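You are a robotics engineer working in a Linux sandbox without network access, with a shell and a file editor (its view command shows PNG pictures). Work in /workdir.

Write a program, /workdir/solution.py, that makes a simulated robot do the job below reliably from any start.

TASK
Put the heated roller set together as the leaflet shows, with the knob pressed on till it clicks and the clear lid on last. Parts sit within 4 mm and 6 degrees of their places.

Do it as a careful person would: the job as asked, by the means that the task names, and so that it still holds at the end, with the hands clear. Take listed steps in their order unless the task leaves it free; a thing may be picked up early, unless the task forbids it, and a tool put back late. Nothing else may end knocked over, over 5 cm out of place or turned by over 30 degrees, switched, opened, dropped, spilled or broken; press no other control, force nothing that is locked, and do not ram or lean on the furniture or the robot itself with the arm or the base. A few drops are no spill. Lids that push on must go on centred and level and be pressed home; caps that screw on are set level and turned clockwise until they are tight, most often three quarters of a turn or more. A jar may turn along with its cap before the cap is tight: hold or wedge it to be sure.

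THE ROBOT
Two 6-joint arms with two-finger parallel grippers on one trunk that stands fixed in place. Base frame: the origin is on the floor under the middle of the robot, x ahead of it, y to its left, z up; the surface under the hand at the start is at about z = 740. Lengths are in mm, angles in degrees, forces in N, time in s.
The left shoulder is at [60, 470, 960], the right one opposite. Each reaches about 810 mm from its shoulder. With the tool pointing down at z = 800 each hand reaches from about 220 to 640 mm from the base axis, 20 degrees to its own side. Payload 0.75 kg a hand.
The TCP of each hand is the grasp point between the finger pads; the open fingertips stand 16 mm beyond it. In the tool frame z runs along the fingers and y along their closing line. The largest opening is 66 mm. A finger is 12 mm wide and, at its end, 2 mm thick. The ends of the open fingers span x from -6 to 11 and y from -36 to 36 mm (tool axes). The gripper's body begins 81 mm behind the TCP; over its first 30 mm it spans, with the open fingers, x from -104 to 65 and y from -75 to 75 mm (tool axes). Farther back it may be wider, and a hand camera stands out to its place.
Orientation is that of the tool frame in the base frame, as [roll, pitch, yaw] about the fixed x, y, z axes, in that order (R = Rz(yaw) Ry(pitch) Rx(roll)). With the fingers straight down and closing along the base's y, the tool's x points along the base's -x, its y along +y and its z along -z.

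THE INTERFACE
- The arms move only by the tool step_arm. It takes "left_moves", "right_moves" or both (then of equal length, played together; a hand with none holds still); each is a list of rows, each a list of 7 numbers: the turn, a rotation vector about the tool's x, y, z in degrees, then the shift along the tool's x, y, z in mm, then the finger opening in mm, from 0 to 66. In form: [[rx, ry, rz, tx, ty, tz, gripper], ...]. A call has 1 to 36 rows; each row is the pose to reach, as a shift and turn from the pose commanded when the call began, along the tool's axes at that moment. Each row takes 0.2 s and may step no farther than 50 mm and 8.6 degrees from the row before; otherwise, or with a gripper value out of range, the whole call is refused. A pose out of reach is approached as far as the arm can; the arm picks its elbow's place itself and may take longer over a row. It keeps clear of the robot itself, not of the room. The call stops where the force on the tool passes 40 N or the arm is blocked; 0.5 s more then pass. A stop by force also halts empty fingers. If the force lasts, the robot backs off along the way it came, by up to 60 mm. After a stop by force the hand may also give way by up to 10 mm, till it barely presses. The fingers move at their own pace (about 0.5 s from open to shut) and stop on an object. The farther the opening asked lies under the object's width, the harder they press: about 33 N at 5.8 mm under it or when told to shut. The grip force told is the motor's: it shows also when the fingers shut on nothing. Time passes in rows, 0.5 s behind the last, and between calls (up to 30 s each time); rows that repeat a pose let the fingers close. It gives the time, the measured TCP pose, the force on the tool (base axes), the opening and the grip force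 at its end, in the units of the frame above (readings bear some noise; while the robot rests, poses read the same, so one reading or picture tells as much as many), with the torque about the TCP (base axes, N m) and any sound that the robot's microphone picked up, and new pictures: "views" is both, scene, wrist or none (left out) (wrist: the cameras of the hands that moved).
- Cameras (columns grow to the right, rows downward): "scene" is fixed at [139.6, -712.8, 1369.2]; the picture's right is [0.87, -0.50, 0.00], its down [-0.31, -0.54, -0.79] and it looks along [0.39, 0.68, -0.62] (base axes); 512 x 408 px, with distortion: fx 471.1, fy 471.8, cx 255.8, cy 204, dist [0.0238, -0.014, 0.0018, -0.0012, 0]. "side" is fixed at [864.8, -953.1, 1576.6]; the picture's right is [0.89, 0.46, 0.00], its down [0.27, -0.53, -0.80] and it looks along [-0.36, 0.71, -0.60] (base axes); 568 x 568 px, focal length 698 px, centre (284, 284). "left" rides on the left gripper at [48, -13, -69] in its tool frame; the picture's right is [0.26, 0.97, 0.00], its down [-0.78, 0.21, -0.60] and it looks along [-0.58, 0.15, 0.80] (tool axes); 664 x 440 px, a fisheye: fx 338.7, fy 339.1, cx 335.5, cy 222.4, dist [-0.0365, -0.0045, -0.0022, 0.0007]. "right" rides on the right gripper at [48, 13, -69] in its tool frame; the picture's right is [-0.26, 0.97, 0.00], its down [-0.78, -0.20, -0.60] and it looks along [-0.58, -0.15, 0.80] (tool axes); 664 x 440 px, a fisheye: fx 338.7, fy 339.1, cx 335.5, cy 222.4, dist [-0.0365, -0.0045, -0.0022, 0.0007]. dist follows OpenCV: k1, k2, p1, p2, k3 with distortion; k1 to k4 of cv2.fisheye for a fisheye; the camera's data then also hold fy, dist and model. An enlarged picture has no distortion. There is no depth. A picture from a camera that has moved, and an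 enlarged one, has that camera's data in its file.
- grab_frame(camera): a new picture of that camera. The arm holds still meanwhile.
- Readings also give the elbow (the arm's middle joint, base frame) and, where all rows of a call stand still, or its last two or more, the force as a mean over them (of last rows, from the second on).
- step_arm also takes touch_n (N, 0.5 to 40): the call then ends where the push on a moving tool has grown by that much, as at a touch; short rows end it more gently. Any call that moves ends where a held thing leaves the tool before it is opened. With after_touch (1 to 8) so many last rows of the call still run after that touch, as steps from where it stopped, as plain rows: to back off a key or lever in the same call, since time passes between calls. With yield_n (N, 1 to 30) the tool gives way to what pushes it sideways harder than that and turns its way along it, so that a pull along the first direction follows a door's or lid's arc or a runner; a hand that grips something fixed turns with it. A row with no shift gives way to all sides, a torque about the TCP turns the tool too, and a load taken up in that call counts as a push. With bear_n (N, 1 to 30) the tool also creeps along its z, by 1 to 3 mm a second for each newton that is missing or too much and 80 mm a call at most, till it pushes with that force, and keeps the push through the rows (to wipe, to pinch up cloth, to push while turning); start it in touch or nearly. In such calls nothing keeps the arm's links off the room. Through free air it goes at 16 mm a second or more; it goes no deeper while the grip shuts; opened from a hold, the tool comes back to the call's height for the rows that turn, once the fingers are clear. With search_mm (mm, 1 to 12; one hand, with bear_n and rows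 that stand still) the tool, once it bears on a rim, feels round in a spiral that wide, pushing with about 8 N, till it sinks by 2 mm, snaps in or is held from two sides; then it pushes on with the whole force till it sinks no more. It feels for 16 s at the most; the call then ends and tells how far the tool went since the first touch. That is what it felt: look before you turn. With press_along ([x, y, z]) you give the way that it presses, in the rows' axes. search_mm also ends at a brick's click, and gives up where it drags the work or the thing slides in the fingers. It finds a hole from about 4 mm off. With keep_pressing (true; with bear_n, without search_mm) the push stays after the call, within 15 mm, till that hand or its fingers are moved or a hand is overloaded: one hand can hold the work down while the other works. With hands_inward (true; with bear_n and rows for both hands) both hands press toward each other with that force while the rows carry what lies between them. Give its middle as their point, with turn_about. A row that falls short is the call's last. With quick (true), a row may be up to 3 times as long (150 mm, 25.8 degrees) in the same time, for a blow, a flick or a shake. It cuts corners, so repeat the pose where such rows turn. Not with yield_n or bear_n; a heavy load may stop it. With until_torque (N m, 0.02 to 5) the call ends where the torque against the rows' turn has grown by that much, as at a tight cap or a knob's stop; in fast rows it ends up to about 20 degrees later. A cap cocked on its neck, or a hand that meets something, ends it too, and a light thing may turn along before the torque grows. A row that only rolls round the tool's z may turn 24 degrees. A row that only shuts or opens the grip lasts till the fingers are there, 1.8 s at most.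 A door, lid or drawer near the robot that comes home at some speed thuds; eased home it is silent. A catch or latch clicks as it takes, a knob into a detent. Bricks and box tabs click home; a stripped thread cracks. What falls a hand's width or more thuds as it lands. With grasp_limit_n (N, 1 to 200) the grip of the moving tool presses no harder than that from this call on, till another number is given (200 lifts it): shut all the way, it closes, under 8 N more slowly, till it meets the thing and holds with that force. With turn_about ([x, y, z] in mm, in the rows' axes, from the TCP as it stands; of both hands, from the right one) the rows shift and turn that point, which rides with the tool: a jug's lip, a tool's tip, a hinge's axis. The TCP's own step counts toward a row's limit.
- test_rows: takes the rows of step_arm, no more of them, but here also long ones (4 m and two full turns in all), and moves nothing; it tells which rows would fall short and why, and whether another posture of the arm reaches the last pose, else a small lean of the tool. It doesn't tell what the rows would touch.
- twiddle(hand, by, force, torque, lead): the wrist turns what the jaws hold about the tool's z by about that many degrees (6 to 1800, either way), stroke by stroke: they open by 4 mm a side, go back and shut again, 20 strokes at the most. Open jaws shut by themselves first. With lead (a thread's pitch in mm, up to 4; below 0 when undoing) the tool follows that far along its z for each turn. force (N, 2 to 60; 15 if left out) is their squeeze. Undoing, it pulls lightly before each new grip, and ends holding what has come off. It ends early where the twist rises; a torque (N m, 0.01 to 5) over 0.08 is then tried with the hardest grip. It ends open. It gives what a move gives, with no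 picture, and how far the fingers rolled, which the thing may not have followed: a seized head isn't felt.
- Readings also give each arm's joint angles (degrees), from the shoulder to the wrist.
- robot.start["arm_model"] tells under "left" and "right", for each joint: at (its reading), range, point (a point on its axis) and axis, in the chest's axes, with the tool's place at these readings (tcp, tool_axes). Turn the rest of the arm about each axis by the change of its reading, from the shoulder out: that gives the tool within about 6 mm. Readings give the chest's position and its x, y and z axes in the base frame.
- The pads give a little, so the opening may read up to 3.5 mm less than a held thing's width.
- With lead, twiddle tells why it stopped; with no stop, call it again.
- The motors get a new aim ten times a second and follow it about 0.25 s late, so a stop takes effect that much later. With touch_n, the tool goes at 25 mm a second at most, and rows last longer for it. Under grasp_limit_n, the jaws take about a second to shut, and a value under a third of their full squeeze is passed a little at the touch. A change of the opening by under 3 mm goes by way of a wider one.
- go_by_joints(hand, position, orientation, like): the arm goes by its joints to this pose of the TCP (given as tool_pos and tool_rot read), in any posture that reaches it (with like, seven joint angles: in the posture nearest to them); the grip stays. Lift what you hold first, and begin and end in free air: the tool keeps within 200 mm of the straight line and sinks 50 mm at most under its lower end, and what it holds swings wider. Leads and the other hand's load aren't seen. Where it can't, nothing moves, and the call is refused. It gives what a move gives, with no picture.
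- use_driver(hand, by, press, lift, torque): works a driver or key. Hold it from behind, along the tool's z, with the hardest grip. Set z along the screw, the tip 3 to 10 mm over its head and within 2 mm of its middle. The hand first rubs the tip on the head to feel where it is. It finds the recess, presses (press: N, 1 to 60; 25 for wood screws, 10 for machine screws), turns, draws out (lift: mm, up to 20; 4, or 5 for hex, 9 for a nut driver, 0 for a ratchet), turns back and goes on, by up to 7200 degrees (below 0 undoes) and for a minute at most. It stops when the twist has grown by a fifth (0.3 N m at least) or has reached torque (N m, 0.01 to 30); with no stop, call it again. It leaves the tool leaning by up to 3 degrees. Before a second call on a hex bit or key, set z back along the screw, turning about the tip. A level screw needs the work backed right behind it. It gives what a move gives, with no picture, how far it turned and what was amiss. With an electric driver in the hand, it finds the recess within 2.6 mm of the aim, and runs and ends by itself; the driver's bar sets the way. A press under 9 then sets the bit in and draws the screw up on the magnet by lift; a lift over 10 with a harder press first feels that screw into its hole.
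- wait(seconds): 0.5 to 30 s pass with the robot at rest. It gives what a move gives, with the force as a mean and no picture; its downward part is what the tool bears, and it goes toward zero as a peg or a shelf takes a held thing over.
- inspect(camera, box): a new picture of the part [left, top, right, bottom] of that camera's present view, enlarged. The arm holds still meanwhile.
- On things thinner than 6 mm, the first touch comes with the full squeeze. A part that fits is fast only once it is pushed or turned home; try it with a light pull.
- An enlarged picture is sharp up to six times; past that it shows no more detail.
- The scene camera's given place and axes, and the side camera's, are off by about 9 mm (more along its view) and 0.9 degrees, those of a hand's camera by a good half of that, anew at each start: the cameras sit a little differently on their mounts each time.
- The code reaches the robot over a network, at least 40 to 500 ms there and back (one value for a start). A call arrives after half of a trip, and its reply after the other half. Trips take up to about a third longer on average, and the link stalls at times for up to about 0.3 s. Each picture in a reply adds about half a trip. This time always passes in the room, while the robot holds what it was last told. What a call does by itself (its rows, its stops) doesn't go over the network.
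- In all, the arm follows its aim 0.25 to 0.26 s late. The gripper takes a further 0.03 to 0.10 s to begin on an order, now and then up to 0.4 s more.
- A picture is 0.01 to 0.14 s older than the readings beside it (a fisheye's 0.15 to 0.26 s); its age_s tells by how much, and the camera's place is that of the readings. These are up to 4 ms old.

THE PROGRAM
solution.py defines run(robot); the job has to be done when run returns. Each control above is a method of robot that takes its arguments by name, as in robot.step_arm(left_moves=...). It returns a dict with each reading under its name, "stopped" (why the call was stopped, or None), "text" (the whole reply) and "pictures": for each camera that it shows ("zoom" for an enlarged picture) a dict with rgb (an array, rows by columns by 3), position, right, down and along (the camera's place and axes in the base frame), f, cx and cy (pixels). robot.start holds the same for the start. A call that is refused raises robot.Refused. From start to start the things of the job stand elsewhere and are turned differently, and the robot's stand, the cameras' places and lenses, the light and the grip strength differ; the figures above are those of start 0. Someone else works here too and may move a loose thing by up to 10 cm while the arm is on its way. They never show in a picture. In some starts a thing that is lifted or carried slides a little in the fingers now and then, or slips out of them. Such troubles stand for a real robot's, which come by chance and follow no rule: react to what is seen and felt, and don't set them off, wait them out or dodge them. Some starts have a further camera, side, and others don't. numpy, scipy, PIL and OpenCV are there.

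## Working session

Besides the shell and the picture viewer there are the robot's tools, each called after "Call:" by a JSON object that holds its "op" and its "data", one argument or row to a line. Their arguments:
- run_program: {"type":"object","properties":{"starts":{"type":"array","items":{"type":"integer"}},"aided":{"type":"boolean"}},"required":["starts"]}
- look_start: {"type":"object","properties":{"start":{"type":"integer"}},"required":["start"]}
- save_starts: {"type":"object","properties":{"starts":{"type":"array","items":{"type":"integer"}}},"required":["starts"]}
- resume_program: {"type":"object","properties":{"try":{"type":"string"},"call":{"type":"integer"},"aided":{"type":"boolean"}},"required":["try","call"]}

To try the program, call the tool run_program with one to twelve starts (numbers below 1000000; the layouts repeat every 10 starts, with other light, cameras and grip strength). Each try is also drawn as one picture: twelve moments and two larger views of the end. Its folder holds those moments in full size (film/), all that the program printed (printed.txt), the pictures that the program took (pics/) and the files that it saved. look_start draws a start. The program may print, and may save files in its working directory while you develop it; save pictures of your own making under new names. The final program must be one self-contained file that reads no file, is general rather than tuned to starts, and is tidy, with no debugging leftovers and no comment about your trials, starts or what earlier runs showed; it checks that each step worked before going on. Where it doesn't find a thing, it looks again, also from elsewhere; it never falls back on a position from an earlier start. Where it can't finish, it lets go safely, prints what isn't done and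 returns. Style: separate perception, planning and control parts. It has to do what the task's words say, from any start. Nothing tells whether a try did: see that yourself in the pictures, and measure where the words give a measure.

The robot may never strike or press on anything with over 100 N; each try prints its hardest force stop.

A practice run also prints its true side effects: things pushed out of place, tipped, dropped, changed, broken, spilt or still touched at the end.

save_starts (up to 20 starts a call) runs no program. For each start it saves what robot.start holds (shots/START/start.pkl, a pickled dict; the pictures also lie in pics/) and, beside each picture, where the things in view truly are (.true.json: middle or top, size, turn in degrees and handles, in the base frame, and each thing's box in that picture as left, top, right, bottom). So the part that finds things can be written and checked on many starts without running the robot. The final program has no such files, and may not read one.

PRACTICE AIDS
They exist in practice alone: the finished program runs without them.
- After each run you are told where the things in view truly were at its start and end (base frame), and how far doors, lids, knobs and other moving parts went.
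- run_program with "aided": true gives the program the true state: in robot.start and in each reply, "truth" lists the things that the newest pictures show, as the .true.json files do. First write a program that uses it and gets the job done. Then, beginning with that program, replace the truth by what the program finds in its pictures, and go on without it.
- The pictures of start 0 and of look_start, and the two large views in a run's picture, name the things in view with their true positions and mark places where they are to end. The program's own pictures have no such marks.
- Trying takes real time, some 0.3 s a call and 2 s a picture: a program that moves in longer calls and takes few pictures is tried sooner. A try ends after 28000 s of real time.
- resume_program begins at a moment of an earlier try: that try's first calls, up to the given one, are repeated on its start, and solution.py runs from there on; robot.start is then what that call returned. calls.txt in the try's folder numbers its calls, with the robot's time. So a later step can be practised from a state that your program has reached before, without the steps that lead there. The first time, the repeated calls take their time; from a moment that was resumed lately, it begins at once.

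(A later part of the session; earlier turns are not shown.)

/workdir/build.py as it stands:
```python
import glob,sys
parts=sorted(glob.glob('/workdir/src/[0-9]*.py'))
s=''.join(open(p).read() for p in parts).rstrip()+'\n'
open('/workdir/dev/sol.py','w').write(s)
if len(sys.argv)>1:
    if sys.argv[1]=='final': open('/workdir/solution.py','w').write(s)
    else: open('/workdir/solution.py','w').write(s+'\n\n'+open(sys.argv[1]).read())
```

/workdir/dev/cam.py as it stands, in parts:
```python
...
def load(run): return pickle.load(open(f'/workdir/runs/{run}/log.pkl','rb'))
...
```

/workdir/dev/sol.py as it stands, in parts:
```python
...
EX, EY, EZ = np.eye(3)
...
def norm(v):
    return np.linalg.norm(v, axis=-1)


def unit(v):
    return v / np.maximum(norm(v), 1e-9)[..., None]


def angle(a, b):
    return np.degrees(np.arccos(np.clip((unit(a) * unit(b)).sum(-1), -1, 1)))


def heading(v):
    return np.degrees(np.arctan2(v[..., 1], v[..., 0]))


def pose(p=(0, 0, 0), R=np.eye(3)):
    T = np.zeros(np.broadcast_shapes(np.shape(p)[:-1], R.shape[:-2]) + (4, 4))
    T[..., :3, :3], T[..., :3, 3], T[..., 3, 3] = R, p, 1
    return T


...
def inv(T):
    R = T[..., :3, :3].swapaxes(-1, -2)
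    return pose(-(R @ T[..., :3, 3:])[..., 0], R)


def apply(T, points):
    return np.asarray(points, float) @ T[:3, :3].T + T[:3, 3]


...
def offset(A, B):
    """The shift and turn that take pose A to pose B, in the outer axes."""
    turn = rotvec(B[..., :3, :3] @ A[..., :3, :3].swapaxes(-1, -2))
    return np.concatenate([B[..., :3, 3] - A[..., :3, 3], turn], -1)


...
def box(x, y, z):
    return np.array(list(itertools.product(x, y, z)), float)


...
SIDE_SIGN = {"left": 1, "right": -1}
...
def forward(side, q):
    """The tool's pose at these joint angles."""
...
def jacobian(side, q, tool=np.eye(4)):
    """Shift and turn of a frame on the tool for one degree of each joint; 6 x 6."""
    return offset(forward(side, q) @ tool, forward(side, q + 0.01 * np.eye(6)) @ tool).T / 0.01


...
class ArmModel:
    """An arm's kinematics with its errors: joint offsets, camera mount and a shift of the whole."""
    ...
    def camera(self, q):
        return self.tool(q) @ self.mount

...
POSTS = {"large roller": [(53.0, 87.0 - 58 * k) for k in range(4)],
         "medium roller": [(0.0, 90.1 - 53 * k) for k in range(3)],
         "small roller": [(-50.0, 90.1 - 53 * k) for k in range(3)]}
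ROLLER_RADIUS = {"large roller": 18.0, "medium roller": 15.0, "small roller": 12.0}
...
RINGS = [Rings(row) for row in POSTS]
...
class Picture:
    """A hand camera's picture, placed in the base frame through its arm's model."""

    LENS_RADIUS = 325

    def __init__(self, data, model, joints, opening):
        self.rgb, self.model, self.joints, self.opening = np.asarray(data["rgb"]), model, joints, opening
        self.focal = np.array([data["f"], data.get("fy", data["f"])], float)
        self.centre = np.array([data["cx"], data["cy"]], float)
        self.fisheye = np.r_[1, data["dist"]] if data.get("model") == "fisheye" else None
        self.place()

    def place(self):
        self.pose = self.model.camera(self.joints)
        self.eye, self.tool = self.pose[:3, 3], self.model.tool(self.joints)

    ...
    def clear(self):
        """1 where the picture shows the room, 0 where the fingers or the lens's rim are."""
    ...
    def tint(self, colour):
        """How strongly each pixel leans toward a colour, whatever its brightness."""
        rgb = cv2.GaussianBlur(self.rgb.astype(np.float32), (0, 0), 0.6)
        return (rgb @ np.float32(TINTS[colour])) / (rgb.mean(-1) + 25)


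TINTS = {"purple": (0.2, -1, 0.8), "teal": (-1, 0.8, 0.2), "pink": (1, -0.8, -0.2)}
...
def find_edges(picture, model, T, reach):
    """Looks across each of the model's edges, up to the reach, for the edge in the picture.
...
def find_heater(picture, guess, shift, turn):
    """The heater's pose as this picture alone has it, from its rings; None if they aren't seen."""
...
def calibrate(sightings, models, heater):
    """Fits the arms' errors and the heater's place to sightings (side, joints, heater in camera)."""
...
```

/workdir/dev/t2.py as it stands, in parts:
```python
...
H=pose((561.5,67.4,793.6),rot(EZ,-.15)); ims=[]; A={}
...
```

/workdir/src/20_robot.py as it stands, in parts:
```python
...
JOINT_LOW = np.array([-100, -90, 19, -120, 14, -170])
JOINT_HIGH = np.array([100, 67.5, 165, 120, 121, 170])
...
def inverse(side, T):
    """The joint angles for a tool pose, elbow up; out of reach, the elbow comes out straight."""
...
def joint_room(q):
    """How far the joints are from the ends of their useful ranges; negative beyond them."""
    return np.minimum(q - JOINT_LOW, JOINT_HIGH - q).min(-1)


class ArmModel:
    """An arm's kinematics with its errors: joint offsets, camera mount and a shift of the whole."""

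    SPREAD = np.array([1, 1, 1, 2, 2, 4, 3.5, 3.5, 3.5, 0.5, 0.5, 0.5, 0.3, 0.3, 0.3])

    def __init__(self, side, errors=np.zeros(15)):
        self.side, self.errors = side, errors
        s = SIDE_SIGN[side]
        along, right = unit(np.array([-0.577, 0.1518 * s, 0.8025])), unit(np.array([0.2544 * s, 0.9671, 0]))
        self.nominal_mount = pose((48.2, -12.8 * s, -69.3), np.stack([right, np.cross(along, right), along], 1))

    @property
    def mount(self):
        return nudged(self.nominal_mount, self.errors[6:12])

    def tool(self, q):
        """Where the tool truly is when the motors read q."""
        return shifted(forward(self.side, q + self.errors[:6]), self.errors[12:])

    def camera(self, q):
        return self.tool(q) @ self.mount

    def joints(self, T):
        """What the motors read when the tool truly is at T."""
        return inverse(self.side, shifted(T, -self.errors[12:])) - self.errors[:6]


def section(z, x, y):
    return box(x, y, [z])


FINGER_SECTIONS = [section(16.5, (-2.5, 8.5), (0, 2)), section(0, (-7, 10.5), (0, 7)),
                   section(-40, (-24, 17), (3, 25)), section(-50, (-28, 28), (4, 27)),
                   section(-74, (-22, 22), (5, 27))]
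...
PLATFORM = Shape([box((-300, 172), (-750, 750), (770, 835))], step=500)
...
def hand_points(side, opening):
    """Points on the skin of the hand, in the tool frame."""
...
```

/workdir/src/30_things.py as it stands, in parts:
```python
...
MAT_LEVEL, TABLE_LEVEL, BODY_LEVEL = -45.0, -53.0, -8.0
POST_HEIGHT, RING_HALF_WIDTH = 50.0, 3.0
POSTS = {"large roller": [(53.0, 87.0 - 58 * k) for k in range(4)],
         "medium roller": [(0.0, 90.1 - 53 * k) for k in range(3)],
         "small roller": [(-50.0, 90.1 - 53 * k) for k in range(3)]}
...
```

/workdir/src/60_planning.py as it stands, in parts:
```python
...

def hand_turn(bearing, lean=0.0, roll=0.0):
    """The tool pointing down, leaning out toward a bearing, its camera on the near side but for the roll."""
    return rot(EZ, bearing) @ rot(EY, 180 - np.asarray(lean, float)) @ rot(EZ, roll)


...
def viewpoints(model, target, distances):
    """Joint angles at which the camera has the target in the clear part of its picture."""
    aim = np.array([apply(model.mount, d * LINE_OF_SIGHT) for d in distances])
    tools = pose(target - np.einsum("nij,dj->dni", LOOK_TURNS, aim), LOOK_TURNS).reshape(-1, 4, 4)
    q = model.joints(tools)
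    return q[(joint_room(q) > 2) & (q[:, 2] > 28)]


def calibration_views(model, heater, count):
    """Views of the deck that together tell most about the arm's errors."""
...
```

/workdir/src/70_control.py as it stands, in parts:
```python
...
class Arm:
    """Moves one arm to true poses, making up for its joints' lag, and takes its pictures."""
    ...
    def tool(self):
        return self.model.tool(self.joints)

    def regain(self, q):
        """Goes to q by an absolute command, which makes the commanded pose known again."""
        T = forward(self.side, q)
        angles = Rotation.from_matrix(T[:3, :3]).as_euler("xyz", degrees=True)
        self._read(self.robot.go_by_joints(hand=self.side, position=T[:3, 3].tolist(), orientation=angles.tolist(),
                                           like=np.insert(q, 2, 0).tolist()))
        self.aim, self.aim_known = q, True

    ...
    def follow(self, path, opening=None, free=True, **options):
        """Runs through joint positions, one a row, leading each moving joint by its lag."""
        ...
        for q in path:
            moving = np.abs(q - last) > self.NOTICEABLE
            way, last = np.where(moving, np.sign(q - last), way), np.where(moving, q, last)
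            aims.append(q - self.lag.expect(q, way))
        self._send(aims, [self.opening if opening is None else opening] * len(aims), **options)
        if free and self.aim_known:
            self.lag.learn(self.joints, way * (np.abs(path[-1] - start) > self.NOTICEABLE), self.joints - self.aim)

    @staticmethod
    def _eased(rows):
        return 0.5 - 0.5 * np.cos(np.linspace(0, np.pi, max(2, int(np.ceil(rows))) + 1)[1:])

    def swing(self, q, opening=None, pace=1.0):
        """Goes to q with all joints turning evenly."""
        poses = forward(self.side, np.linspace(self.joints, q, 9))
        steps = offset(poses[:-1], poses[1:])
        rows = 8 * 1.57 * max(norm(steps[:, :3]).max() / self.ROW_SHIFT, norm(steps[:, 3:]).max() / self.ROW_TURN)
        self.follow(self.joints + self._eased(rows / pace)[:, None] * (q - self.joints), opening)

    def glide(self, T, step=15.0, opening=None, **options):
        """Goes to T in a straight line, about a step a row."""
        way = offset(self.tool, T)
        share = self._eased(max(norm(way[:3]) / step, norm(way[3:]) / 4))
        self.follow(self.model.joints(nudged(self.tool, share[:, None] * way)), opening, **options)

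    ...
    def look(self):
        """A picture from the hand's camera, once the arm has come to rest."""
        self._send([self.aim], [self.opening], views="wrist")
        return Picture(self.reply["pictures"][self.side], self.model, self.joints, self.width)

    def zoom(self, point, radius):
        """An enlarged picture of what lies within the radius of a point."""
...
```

View /workdir/dev/m.png

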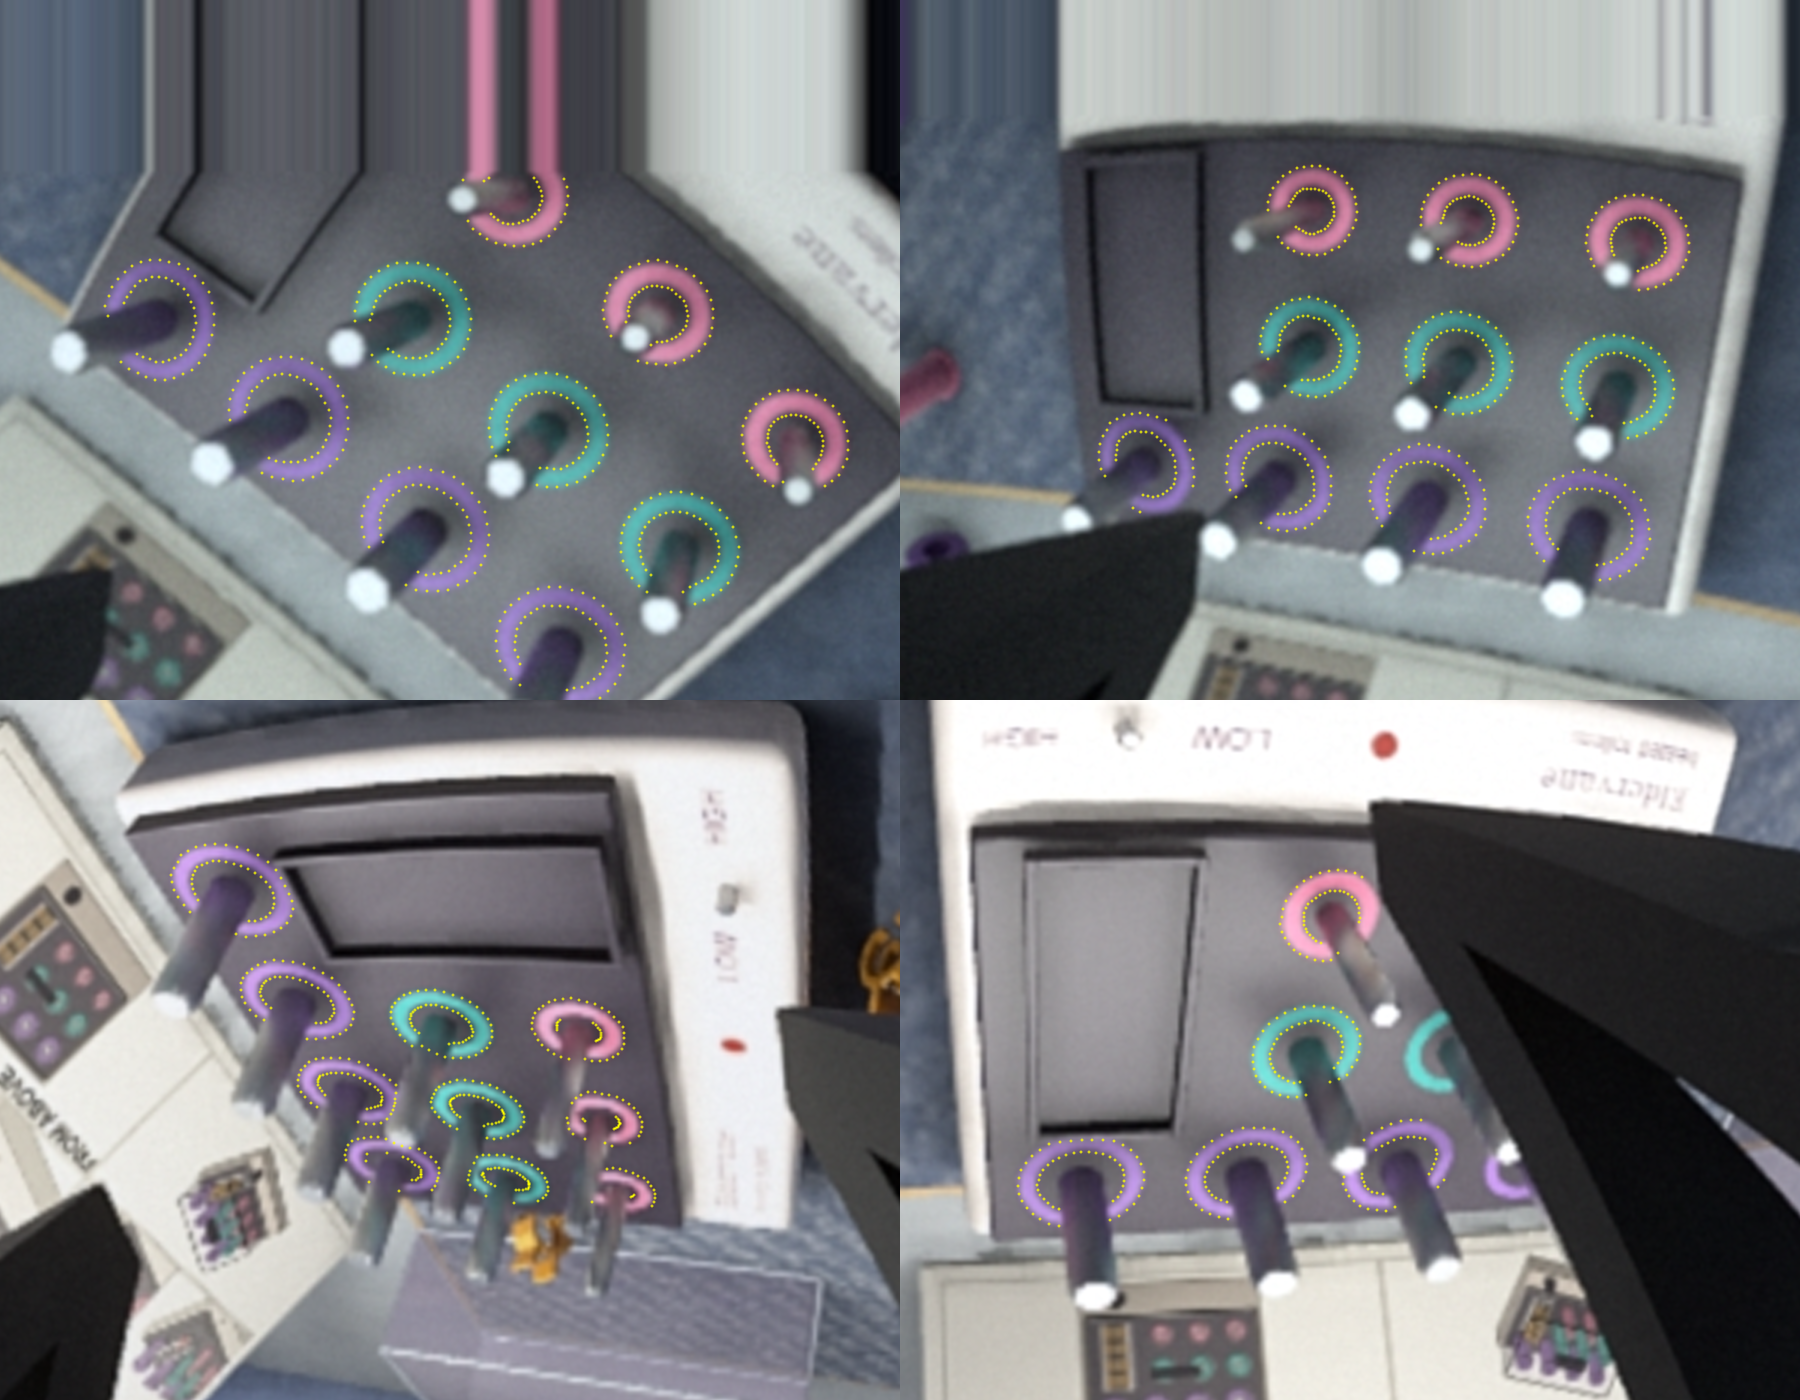

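```bash
cd /workdir; python3 - <<'E'
s=open('src/40_vision.py').read()
s=s.replace('''        return (rgb @ np.float32(TINTS[colour])) / (rgb.mean(-1) + 25)''','''        return (rgb @ np.float32(TINTS[colour])) / (cv2.GaussianBlur(rgb.mean(-1), (0, 0), 6) + 25)''').replace('LENS_RADIUS = 325','LENS_RADIUS = 340')
open('src/40_vision.py','w').write(s)
E
python3 build.py; cd dev; python3 t2.py | tail -16; cat > t3.py <<'E'
from t1 import *
import sol
L=[e for e in pickle.load(open('../runs/004_start0/log.pkl','rb')) if e['side']!='x' and e['r'].get('pictures')]
M={s:ArmModel(s) for s in SIDE_SIGN}; H=pose((560,60,793)); S=[]; P=[]
for e in L:
    s=e['side']; p=Picture(e['r']['pictures'][s],M[s],np.delete(e['r'][s+'_joint angles'],2),e['r'][s+'_gripper_width'])
    J=jacobian(s,p.joints)[:3]; p.joints=p.joints+J.T@np.linalg.solve(J@J.T+4*np.eye(3),e['r'][s+'_tool_pos']-forward(s,p.joints)[:3,3]); p.place()
    T=find_heater(p,H,50,6)
    if T is None: print('none'); continue
    S.append((s,p.joints,inv(p.pose)@T)); H=calibrate(S,M,H); P.append(p)
print(H[:3,3],heading(H[:3,0]),M['left'].errors,M['right'].errors,sep='\n')
E=np.array([offset(H,M[s].camera(q)@T) for s,q,T in S]); print(E.std(0), np.median(abs(E),0)*1.48)
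for p in P: p.place()
# per ring centre and radii from the calibrated views
for m,row in zip(RINGS,POSTS):
    F=[find_edges(p,m,H,2) for p in P]; X,o,f,w=(np.concatenate(c) for c in list(zip(*F))[:4]); X=apply(inv(H),X); o=o@H[:3,:3]
    for c in POSTS[row]:
        d=X[:,:2]-c; r=norm(d); k=(r<22)&(w>.5); outer=r>ROLLER_RADIUS[row]; rad=(unit(d)*o[:,:2]).sum(1)
        A=np.c_[o,rad*outer,rad*~outer][k]; x=least_squares(lambda x:A@x-f[k],np.zeros(5),loss='cauchy',f_scale=.4).x; print(row,c,x)
pickle.dump((H,{s:M[s].errors for s in M}),open('cal1.pkl','wb'))
E
python3 t3.py
```

```text
left 0.91 [ 0.18 -0.55 -0.15 -0.57 -0.06 -0.15]
left 0.68 [ 0.05 -0.5  -0.26 -0.06 -0.25 -0.25]
left 0.93 [ 0.43 -0.14  0.03 -0.28 -0.2  -0.11]
left 0.83 [ 0.17 -0.49 -0.09 -0.45 -0.09  0.06]
left 1.04 [ 0.23 -0.3  -0.02 -0.48  0.05 -0.1 ]
left 0.97 [ 0.05 -0.48 -0.17 -0.46 -0.09 -0.02]
left 1.02 [ 0.26 -0.45 -0.1  -0.54 -0.   -0.16]
left 1.12 [0.7  0.62 0.29 0.21 0.13 0.41]
right 1.11 [0.31 0.11 0.2  0.35 0.14 0.37]
right 1.06 [0.78 0.55 0.56 0.41 0.55 0.23]
right 0.97 [ 0.19 -0.01  0.11 -0.08 -0.11  0.04]
right 1.1 [0.49 0.15 0.25 0.32 0.11 0.44]
right 0.98 [ 0.18 -0.24 -0.1  -0.39 -0.35 -0.18]
right 1.02 [ 0.36 -0.19  0.01 -0.22 -0.15 -0.03]
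right 1.02 [-0.09 -0.15 -0.32 -0.28 -0.45  0.36]
right 0.81 [ 0.4  -0.28  0.19 -0.68 -0.09 -0.3 ]
[561.19  67.45 793.37]
-0.1360174234450539
[-0.02  0.06 -0.07  0.29  1.59  1.52 -2.12 -0.35  2.52 -0.27  0.09 -0.01  0.    0.29 -0.1 ]
[ 0.27 -0.1  -0.05 -0.44  1.55 -2.64 -7.71 -1.08 -1.22 -0.87 -0.31 -0.05 -0.   -0.29  0.09]
[0.31 0.34 0.52 0.1  0.1  0.06] [0.29 0.31 0.35 0.1  0.12 0.05]
large roller (53.0, 87.0) [-0.08 -0.01  0.03  0.2   0.31]
large roller (53.0, 29.0) [-0.06  0.02  0.11  0.19  0.35]
large roller (53.0, -29.0) [-0.03  0.04  0.12  0.22  0.35]
large roller (53.0, -87.0) [-0.08  0.1   0.31  0.18  0.34]
medium roller (0.0, 90.1) [-0.04 -0.08  0.   -0.09  0.36]
medium roller (0.0, 37.099999999999994) [-0.06 -0.08  0.08 -0.1   0.32]
medium roller (0.0, -15.900000000000006) [-0.06 -0.05  0.16 -0.1   0.37]
small roller (-50.0, 90.1) [-0.02 -0.07 -0.03 -0.17 -0.03]
small roller (-50.0, 37.099999999999994) [-0.02 -0.1   0.02 -0.16 -0.02]
small roller (-50.0, -15.900000000000006) [-0.04 -0.07  0.11 -0.15 -0.02]
```

```bash
cd /workdir; python3 - <<'E'
s=open('src/30_things.py').read()
s=s.replace('90.1 - 53','90.0 - 53').replace('50.0, 3.0','50.0, 2.9')
open('src/30_things.py','w').write(s)
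s=open('src/20_robot.py').read()
s=s.replace('3.5, 0.5, 0.5, 0.5, 0.3','3.5, 0.6, 0.6, 0.6, 0.3').replace("section(-40, (-24, 17), (3, 25))","section(-40, (-24, 20), (3, 27))")
open('src/20_robot.py','w').write(s)
s=open('src/60_planning.py').read()
s=s.replace('''def hand_turn(''','''class Relief:
    """The height of whatever stands at each place, to keep the hands above it."""

    CORNER, SIZE = np.array([-150.0, -800.0]), (1100, 1600)

    def __init__(self, pieces):
        self.pieces, self.maps = sorted(pieces, key=lambda piece: piece[:, 2].max()), {}

    def _map(self, margin):
        if margin not in self.maps:
            heights = self.maps[margin] = np.zeros(self.SIZE, np.float32)
            for piece in self.pieces:
                outline = cv2.convexHull(np.round(piece[:, 1::-1] - self.CORNER[::-1]).astype(np.int32))
                cv2.fillConvexPoly(heights, outline, piece[:, 2].max())
                cv2.polylines(heights, [outline], True, piece[:, 2].max(), max(1, 2 * margin))
        return self.maps[margin]

    def height(self, points, margin=0):
        cells = np.clip(np.round(points[..., :2] - self.CORNER).astype(int), 0, np.array(self.SIZE) - 1)
        return self._map(margin)[cells[..., 0], cells[..., 1]]

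    def gap(self, poses, points, margin):
        """For each pose, how far the points are above all things, these grown sideways by the margin."""
        placed = points @ poses[..., :3, :3].swapaxes(-1, -2) + poses[..., None, :3, 3]
        return (placed[..., 2] - self.height(placed, margin)).min(-1)


def eased(t):
    return 0.5 - 0.5 * np.cos(np.pi * np.clip(t, 0, 1))


def plan_swing(model, start, goal, points, relief):
    """A path of joint positions, arched as high as is needed to keep the points clear."""
    def arch(t, lift):
        delay = 0.15 if lift else 0.0
        rise = lift * eased(np.minimum(t, 1 - t) / 0.3)
        path = start + np.outer(eased((t - delay) / (1 - 2 * delay)), goal - start) + np.outer(rise, [0, -1, 0, 0, 0.8, 0])
        return np.clip(path, np.minimum(JOINT_LOW, np.minimum(start, goal)), np.maximum(JOINT_HIGH, np.maximum(start, goal)))

    t, options = np.linspace(0, 1, 61), []
    ends = relief.gap(model.tool(np.array([start, goal])), points, 14)
    wanted = np.minimum(16, np.minimum(ends[0] - 2 + 150 * t ** 2, ends[1] - 2 + 150 * (1 - t) ** 2))
    for lift in (0, 3, 6, 10, 15, 21, 28):
        tools = model.tool(arch(t, lift))
        options.append((min(0, (relief.gap(tools, points, 14) - wanted).min()), -lift, offset(tools[:-1], tools[1:])))
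        if options[-1][0] == 0:
            break
    _, lift, steps = max(options, key=lambda option: option[:2])
    rows = len(steps) * max(norm(steps[:, :3]).max() / 42, norm(steps[:, 3:]).max() / 7.8)
    return arch(np.linspace(0, 1, max(3, int(rows) + 1) + 1)[1:], -lift)


def hand_turn(''')
open('src/60_planning.py','w').write(s)
s=open('src/70_control.py').read()
a=s.index('    @staticmethod\n    def _eased'); b=s.index('    def glide')
s=s[:a]+s[b:]
s=s.replace('''        share = self._eased(max(norm(way[:3]) / step, norm(way[3:]) / 4))
''','''        rows = max(2, int(max(norm(way[:3]) / step, norm(way[3:]) / 4)) + 1)
        share = eased(np.arange(1, rows + 1) / rows)
''')
open('src/70_control.py','w').write(s)
E
cat > dev/x3.py <<'E'
def run(robot):
    import pickle
    np.set_printoptions(suppress=True,precision=2,linewidth=200)
    A={s:Arm(robot,s) for s in SIDE_SIGN}; M={s:A[s].model for s in A}; out=[]
    rel=Relief([box((260,950),(-800,800),[860]),box((760,950),(-800,800),[1100])]+PLATFORM.pieces)
    truth=robot.start['truth'] if 'truth' in robot.start else None
    def go(a,q): a.follow(plan_swing(a.model,a.joints,q,hand_points(a.side,66),rel))
    def park(a): go(a,inverse(a.side,pose((280,420*SIDE_SIGN[a.side],1050),hand_turn(0))))
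    def keep(tag,a,p,extra=None):
        out.append(dict(tag=tag,side=a.side,rgb=p.rgb,focal=p.focal,centre=p.centre,fisheye=p.fisheye,joints=p.joints,opening=p.opening,extra=extra)); return p
    import json,re,os
    k=int(os.getcwd().split('start')[-1])%10
    things={}
    for f in ('side','scene'):
        for kk in (k,k+10):
            for t in json.load(open(f'/workdir/shots/{kk}/pics/000_{f}.true.json'))['things']: things[tuple(t['centre'])]=t
    for a in A.values(): a.regain(a.joints)
    for a in A.values(): park(a)
    H=pose((560,60,793)); S=[]
    def sight(a,turn,shift=50):
        nonlocal H
        p=keep('cal',a,a.look()); T=find_heater(p,H,shift,turn)
        if T is None: print('none'); return
        S.append((a.side,p.joints,inv(p.pose)@T)); H=calibrate(S,M,H)
    for s,a in A.items():
        sg=SIDE_SIGN[s]
        if s=='left': go(a,inverse(s,pose((400,100,1040),hand_turn(0)))); sight(a,30,120)
        for q in calibration_views(a.model,H,7): go(a,q); sight(a,6)
        for x,y in ((320,130),(450,130),(560,220),(600,380),(470,390),(320,390)):
            q=a.model.joints(pose((x,y*sg,1010),hand_turn(-10*sg if x>500 else 0,6 if x>500 else 0)))
            if joint_room(q)<0: print('skip',x,y,q); continue
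            go(a,q); keep('survey',a,a.look())
        n=0
        for t in things.values():
            c=np.array(t['centre'],float)
            if (c[1]>0)!=(s=='left'): continue
            if 'roller' in t['name'] and t['tilt']<5:
                n+=1
                if n>1: continue
            lid='lid' in t['name']; c=c+[0,0,40*lid]
            Q=viewpoints(a.model,c,(280,) if lid else (200,)); C=a.model.camera(Q)[:,:3,3]-c
            ok=(rel.gap(a.model.tool(Q),hand_points(s,66)[::5],14)>-15)&(np.abs(a.model.tool(Q)[:,1,3])<450)&(angle(C,EZ)<40); Q=Q[ok];C=C[ok]
            if not len(Q): print('noview',t); continue
            i=(np.abs(Q-a.joints).max(1)/30+abs(angle(C,EZ)-20)/10).argmin()
            j=(np.abs(Q-Q[i]).max(1)/30+abs(angle(C,C[i])-45)/6).argmin()
            for q in Q[[i,j]]: go(a,q); keep('close',a,a.look() if lid else a.zoom(c,70 if 'rack' in t['name'] else 50),t)
        park(a)
    E=np.array([offset(H,M[s].camera(q)@T) for s,q,T in S])
    print(H[:3,3],round(heading(H[:3,0]),2),len(S),E.std(0)); print(M['left'].errors); print(M['right'].errors)
    pickle.dump(dict(pics=out,H=H,errors={s:M[s].errors for s in M},S=S,things=list(things.values()),lag={s:A[s].lag.weights for s in A}),open('data.pkl','wb'))
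E
python3 build.py dev/x3.py
```

```text
(no output)
```

Call:
{"op": "run_program", "data": {
  "starts": [5,14]
}}

```text
start 5: the program ran to its end; ended at 243 s after 97 calls; force stops 0; side effects: none; picture: runs/012_start5/film.png
truly, at the start (base frame, mm): large hair roller middle [699.0, -237.0, 779.0], turned -14.0 degrees; large hair roller middle [352.0, -172.0, 771.0], turned 122.0 degrees; large hair roller middle [522.0, -439.0, 771.0], turned 4.0 degrees; large hair roller middle [417.0, -91.0, 779.0], turned -52.0 degrees; medium hair roller middle [403.0, -399.0, 771.0], turned 134.0 degrees; medium hair roller middle [667.0, -161.0, 779.0], turned 52.0 degrees; medium hair roller middle [561.0, -253.0, 779.0], turned 142.0 degrees; small hair roller middle [539.0, -157.0, 779.0], turned 131.0 degrees; small hair roller middle [479.0, -369.0, 779.0], turned -59.0 degrees; small hair roller middle [424.0, 110.0, 779.0], turned 123.0 degrees; clip rack middle [387.0, 172.0, 761.0], turned -96.0 degrees; claw clip middle [443.0, 343.0, 767.0], turned 93.0 degrees; claw clip middle [356.0, 280.0, 749.0], turned -107.0 degrees; claw clip middle [354.0, 395.0, 749.0], turned -90.0 degrees; claw clip middle [392.0, -34.0, 767.0], turned -108.0 degrees; clear heater lid middle [627.0, 309.0, 800.0], turned 100.0 degrees
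truly, at the end (base frame, mm): large hair roller middle [699.0, -237.0, 779.0], turned -14.0 degrees; large hair roller middle [352.0, -172.0, 771.0], turned 122.0 degrees; large hair roller middle [522.0, -439.0, 771.0], turned 4.0 degrees; large hair roller middle [417.0, -91.0, 779.0], turned -52.0 degrees; medium hair roller middle [403.0, -399.0, 771.0], turned 134.0 degrees; medium hair roller middle [667.0, -161.0, 779.0], turned 52.0 degrees; medium hair roller middle [561.0, -253.0, 779.0], turned 142.0 degrees; small hair roller middle [539.0, -157.0, 779.0], turned 131.0 degrees; small hair roller middle [479.0, -369.0, 779.0], turned -59.0 degrees; small hair roller middle [424.0, 110.0, 779.0], turned 123.0 degrees; clip rack middle [387.0, 172.0, 761.0], turned -96.0 degrees; claw clip middle [443.0, 343.0, 767.0], turned 93.0 degrees; claw clip middle [356.0, 280.0, 749.0], turned -107.0 degrees; claw clip middle [354.0, 395.0, 749.0], turned -90.0 degrees; claw clip middle [392.0, -34.0, 767.0], turned -108.0 degrees; clear heater lid middle [627.0, 309.0, 800.0], turned 100.0 degrees
noview {'name': 'claw clip', 'centre': [356.0, 280.0, 749.0], 'size': [30.0, 18.0, 38.0], 'yaw': -107.0, 'tilt': 90, 'foot_top_z': [740.0, 758.0], 'box': [275, 290, 293, 306]}
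noview {'name': 'claw clip', 'centre': [354.0, 395.0, 749.0], 'size': [30.0, 18.0, 38.0], 'yaw': -90.0, 'tilt': 90, 'foot_top_z': [740.0, 758.0], 'box': [223, 93, 236, 104]}
noview {'name': 'claw clip', 'centre': [355.0, 280.0, 749.0], 'size': [30.0, 18.0, 38.0], 'yaw': -107.0, 'tilt': 90, 'foot_top_z': [740.0, 758.0], 'box': [211, 117, 224, 130]}
[615.92  26.28 793.91] 0.59 15 [0.29 0.21 0.3  0.11 0.16 0.05]
[-0.76 -0.1   0.2  -0.14  1.76  0.08  7.    4.05 -6.38 -0.36 -0.1  -0.12  0.01  0.19  0.03]
[ 0.19  0.24 -0.62  1.99 -1.01  0.11 -2.2   3.29  4.56  0.18 -0.62 -0.09 -0.01 -0.19 -0.04]

start 14: the program ran to its end; ended at 257 s after 114 calls; force stops 0; side effects: none; picture: runs/012_start14/film.png
truly, at the start (base frame, mm): large hair roller middle [596.0, -376.0, 771.0], turned 73.0 degrees; large hair roller middle [620.0, -170.0, 779.0], turned -82.0 degrees; large hair roller middle [596.0, -282.0, 779.0], turned 13.0 degrees; large hair roller middle [383.0, -361.0, 771.0], turned -160.0 degrees; medium hair roller middle [314.0, -73.0, 771.0], turned -45.0 degrees; medium hair roller middle [564.0, -172.0, 779.0], turned 4.0 degrees; medium hair roller middle [488.0, -192.0, 779.0], turned -22.0 degrees; small hair roller middle [436.0, -209.0, 779.0], turned 60.0 degrees; small hair roller middle [443.0, -102.0, 779.0], turned -149.0 degrees; small hair roller middle [596.0, -92.0, 779.0], turned -139.0 degrees; clip rack middle [392.0, 37.0, 761.0], turned -1.0 degrees; claw clip middle [352.0, 255.0, 767.0], turned -14.0 degrees; claw clip middle [305.0, 71.0, 749.0], turned -77.0 degrees; claw clip middle [312.0, -115.0, 749.0], turned -104.0 degrees; claw clip middle [307.0, 177.0, 749.0], turned 114.0 degrees; clear heater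 lid middle [571.0, 406.0, 799.0], turned 170.0 degrees
truly, at the end (base frame, mm): large hair roller middle [596.0, -376.0, 771.0], turned 73.0 degrees; large hair roller middle [620.0, -170.0, 779.0], turned -82.0 degrees; large hair roller middle [596.0, -282.0, 779.0], turned 13.0 degrees; large hair roller middle [383.0, -361.0, 771.0], turned -160.0 degrees; medium hair roller middle [314.0, -73.0, 771.0], turned -45.0 degrees; medium hair roller middle [564.0, -172.0, 779.0], turned 4.0 degrees; medium hair roller middle [488.0, -192.0, 779.0], turned -22.0 degrees; small hair roller middle [436.0, -209.0, 779.0], turned 60.0 degrees; small hair roller middle [443.0, -102.0, 779.0], turned -149.0 degrees; small hair roller middle [596.0, -92.0, 779.0], turned -139.0 degrees; clip rack middle [392.0, 37.0, 761.0], turned -1.0 degrees; claw clip middle [352.0, 255.0, 767.0], turned -14.0 degrees; claw clip middle [305.0, 71.0, 749.0], turned -77.0 degrees; claw clip middle [312.0, -115.0, 749.0], turned -104.0 degrees; claw clip middle [307.0, 177.0, 749.0], turned 114.0 degrees; clear heater lid middle [571.0, 406.0, 799.0], turned 170.0 degrees
[566.9   69.94 791.66] -0.04 15 [0.29 0.25 0.24 0.1  0.08 0.05]
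[ 0.24  0.24  0.04 -1.29  0.16  1.47 -1.16  3.89 -7.55 -0.03 -0.31 -0.11 -0.   -0.14  0.14]
[-0.35  0.26 -0.31  1.15  0.37 -1.42 -2.49 -2.63  8.27 -0.38  0.28  0.01  0.    0.14 -0.13]
```

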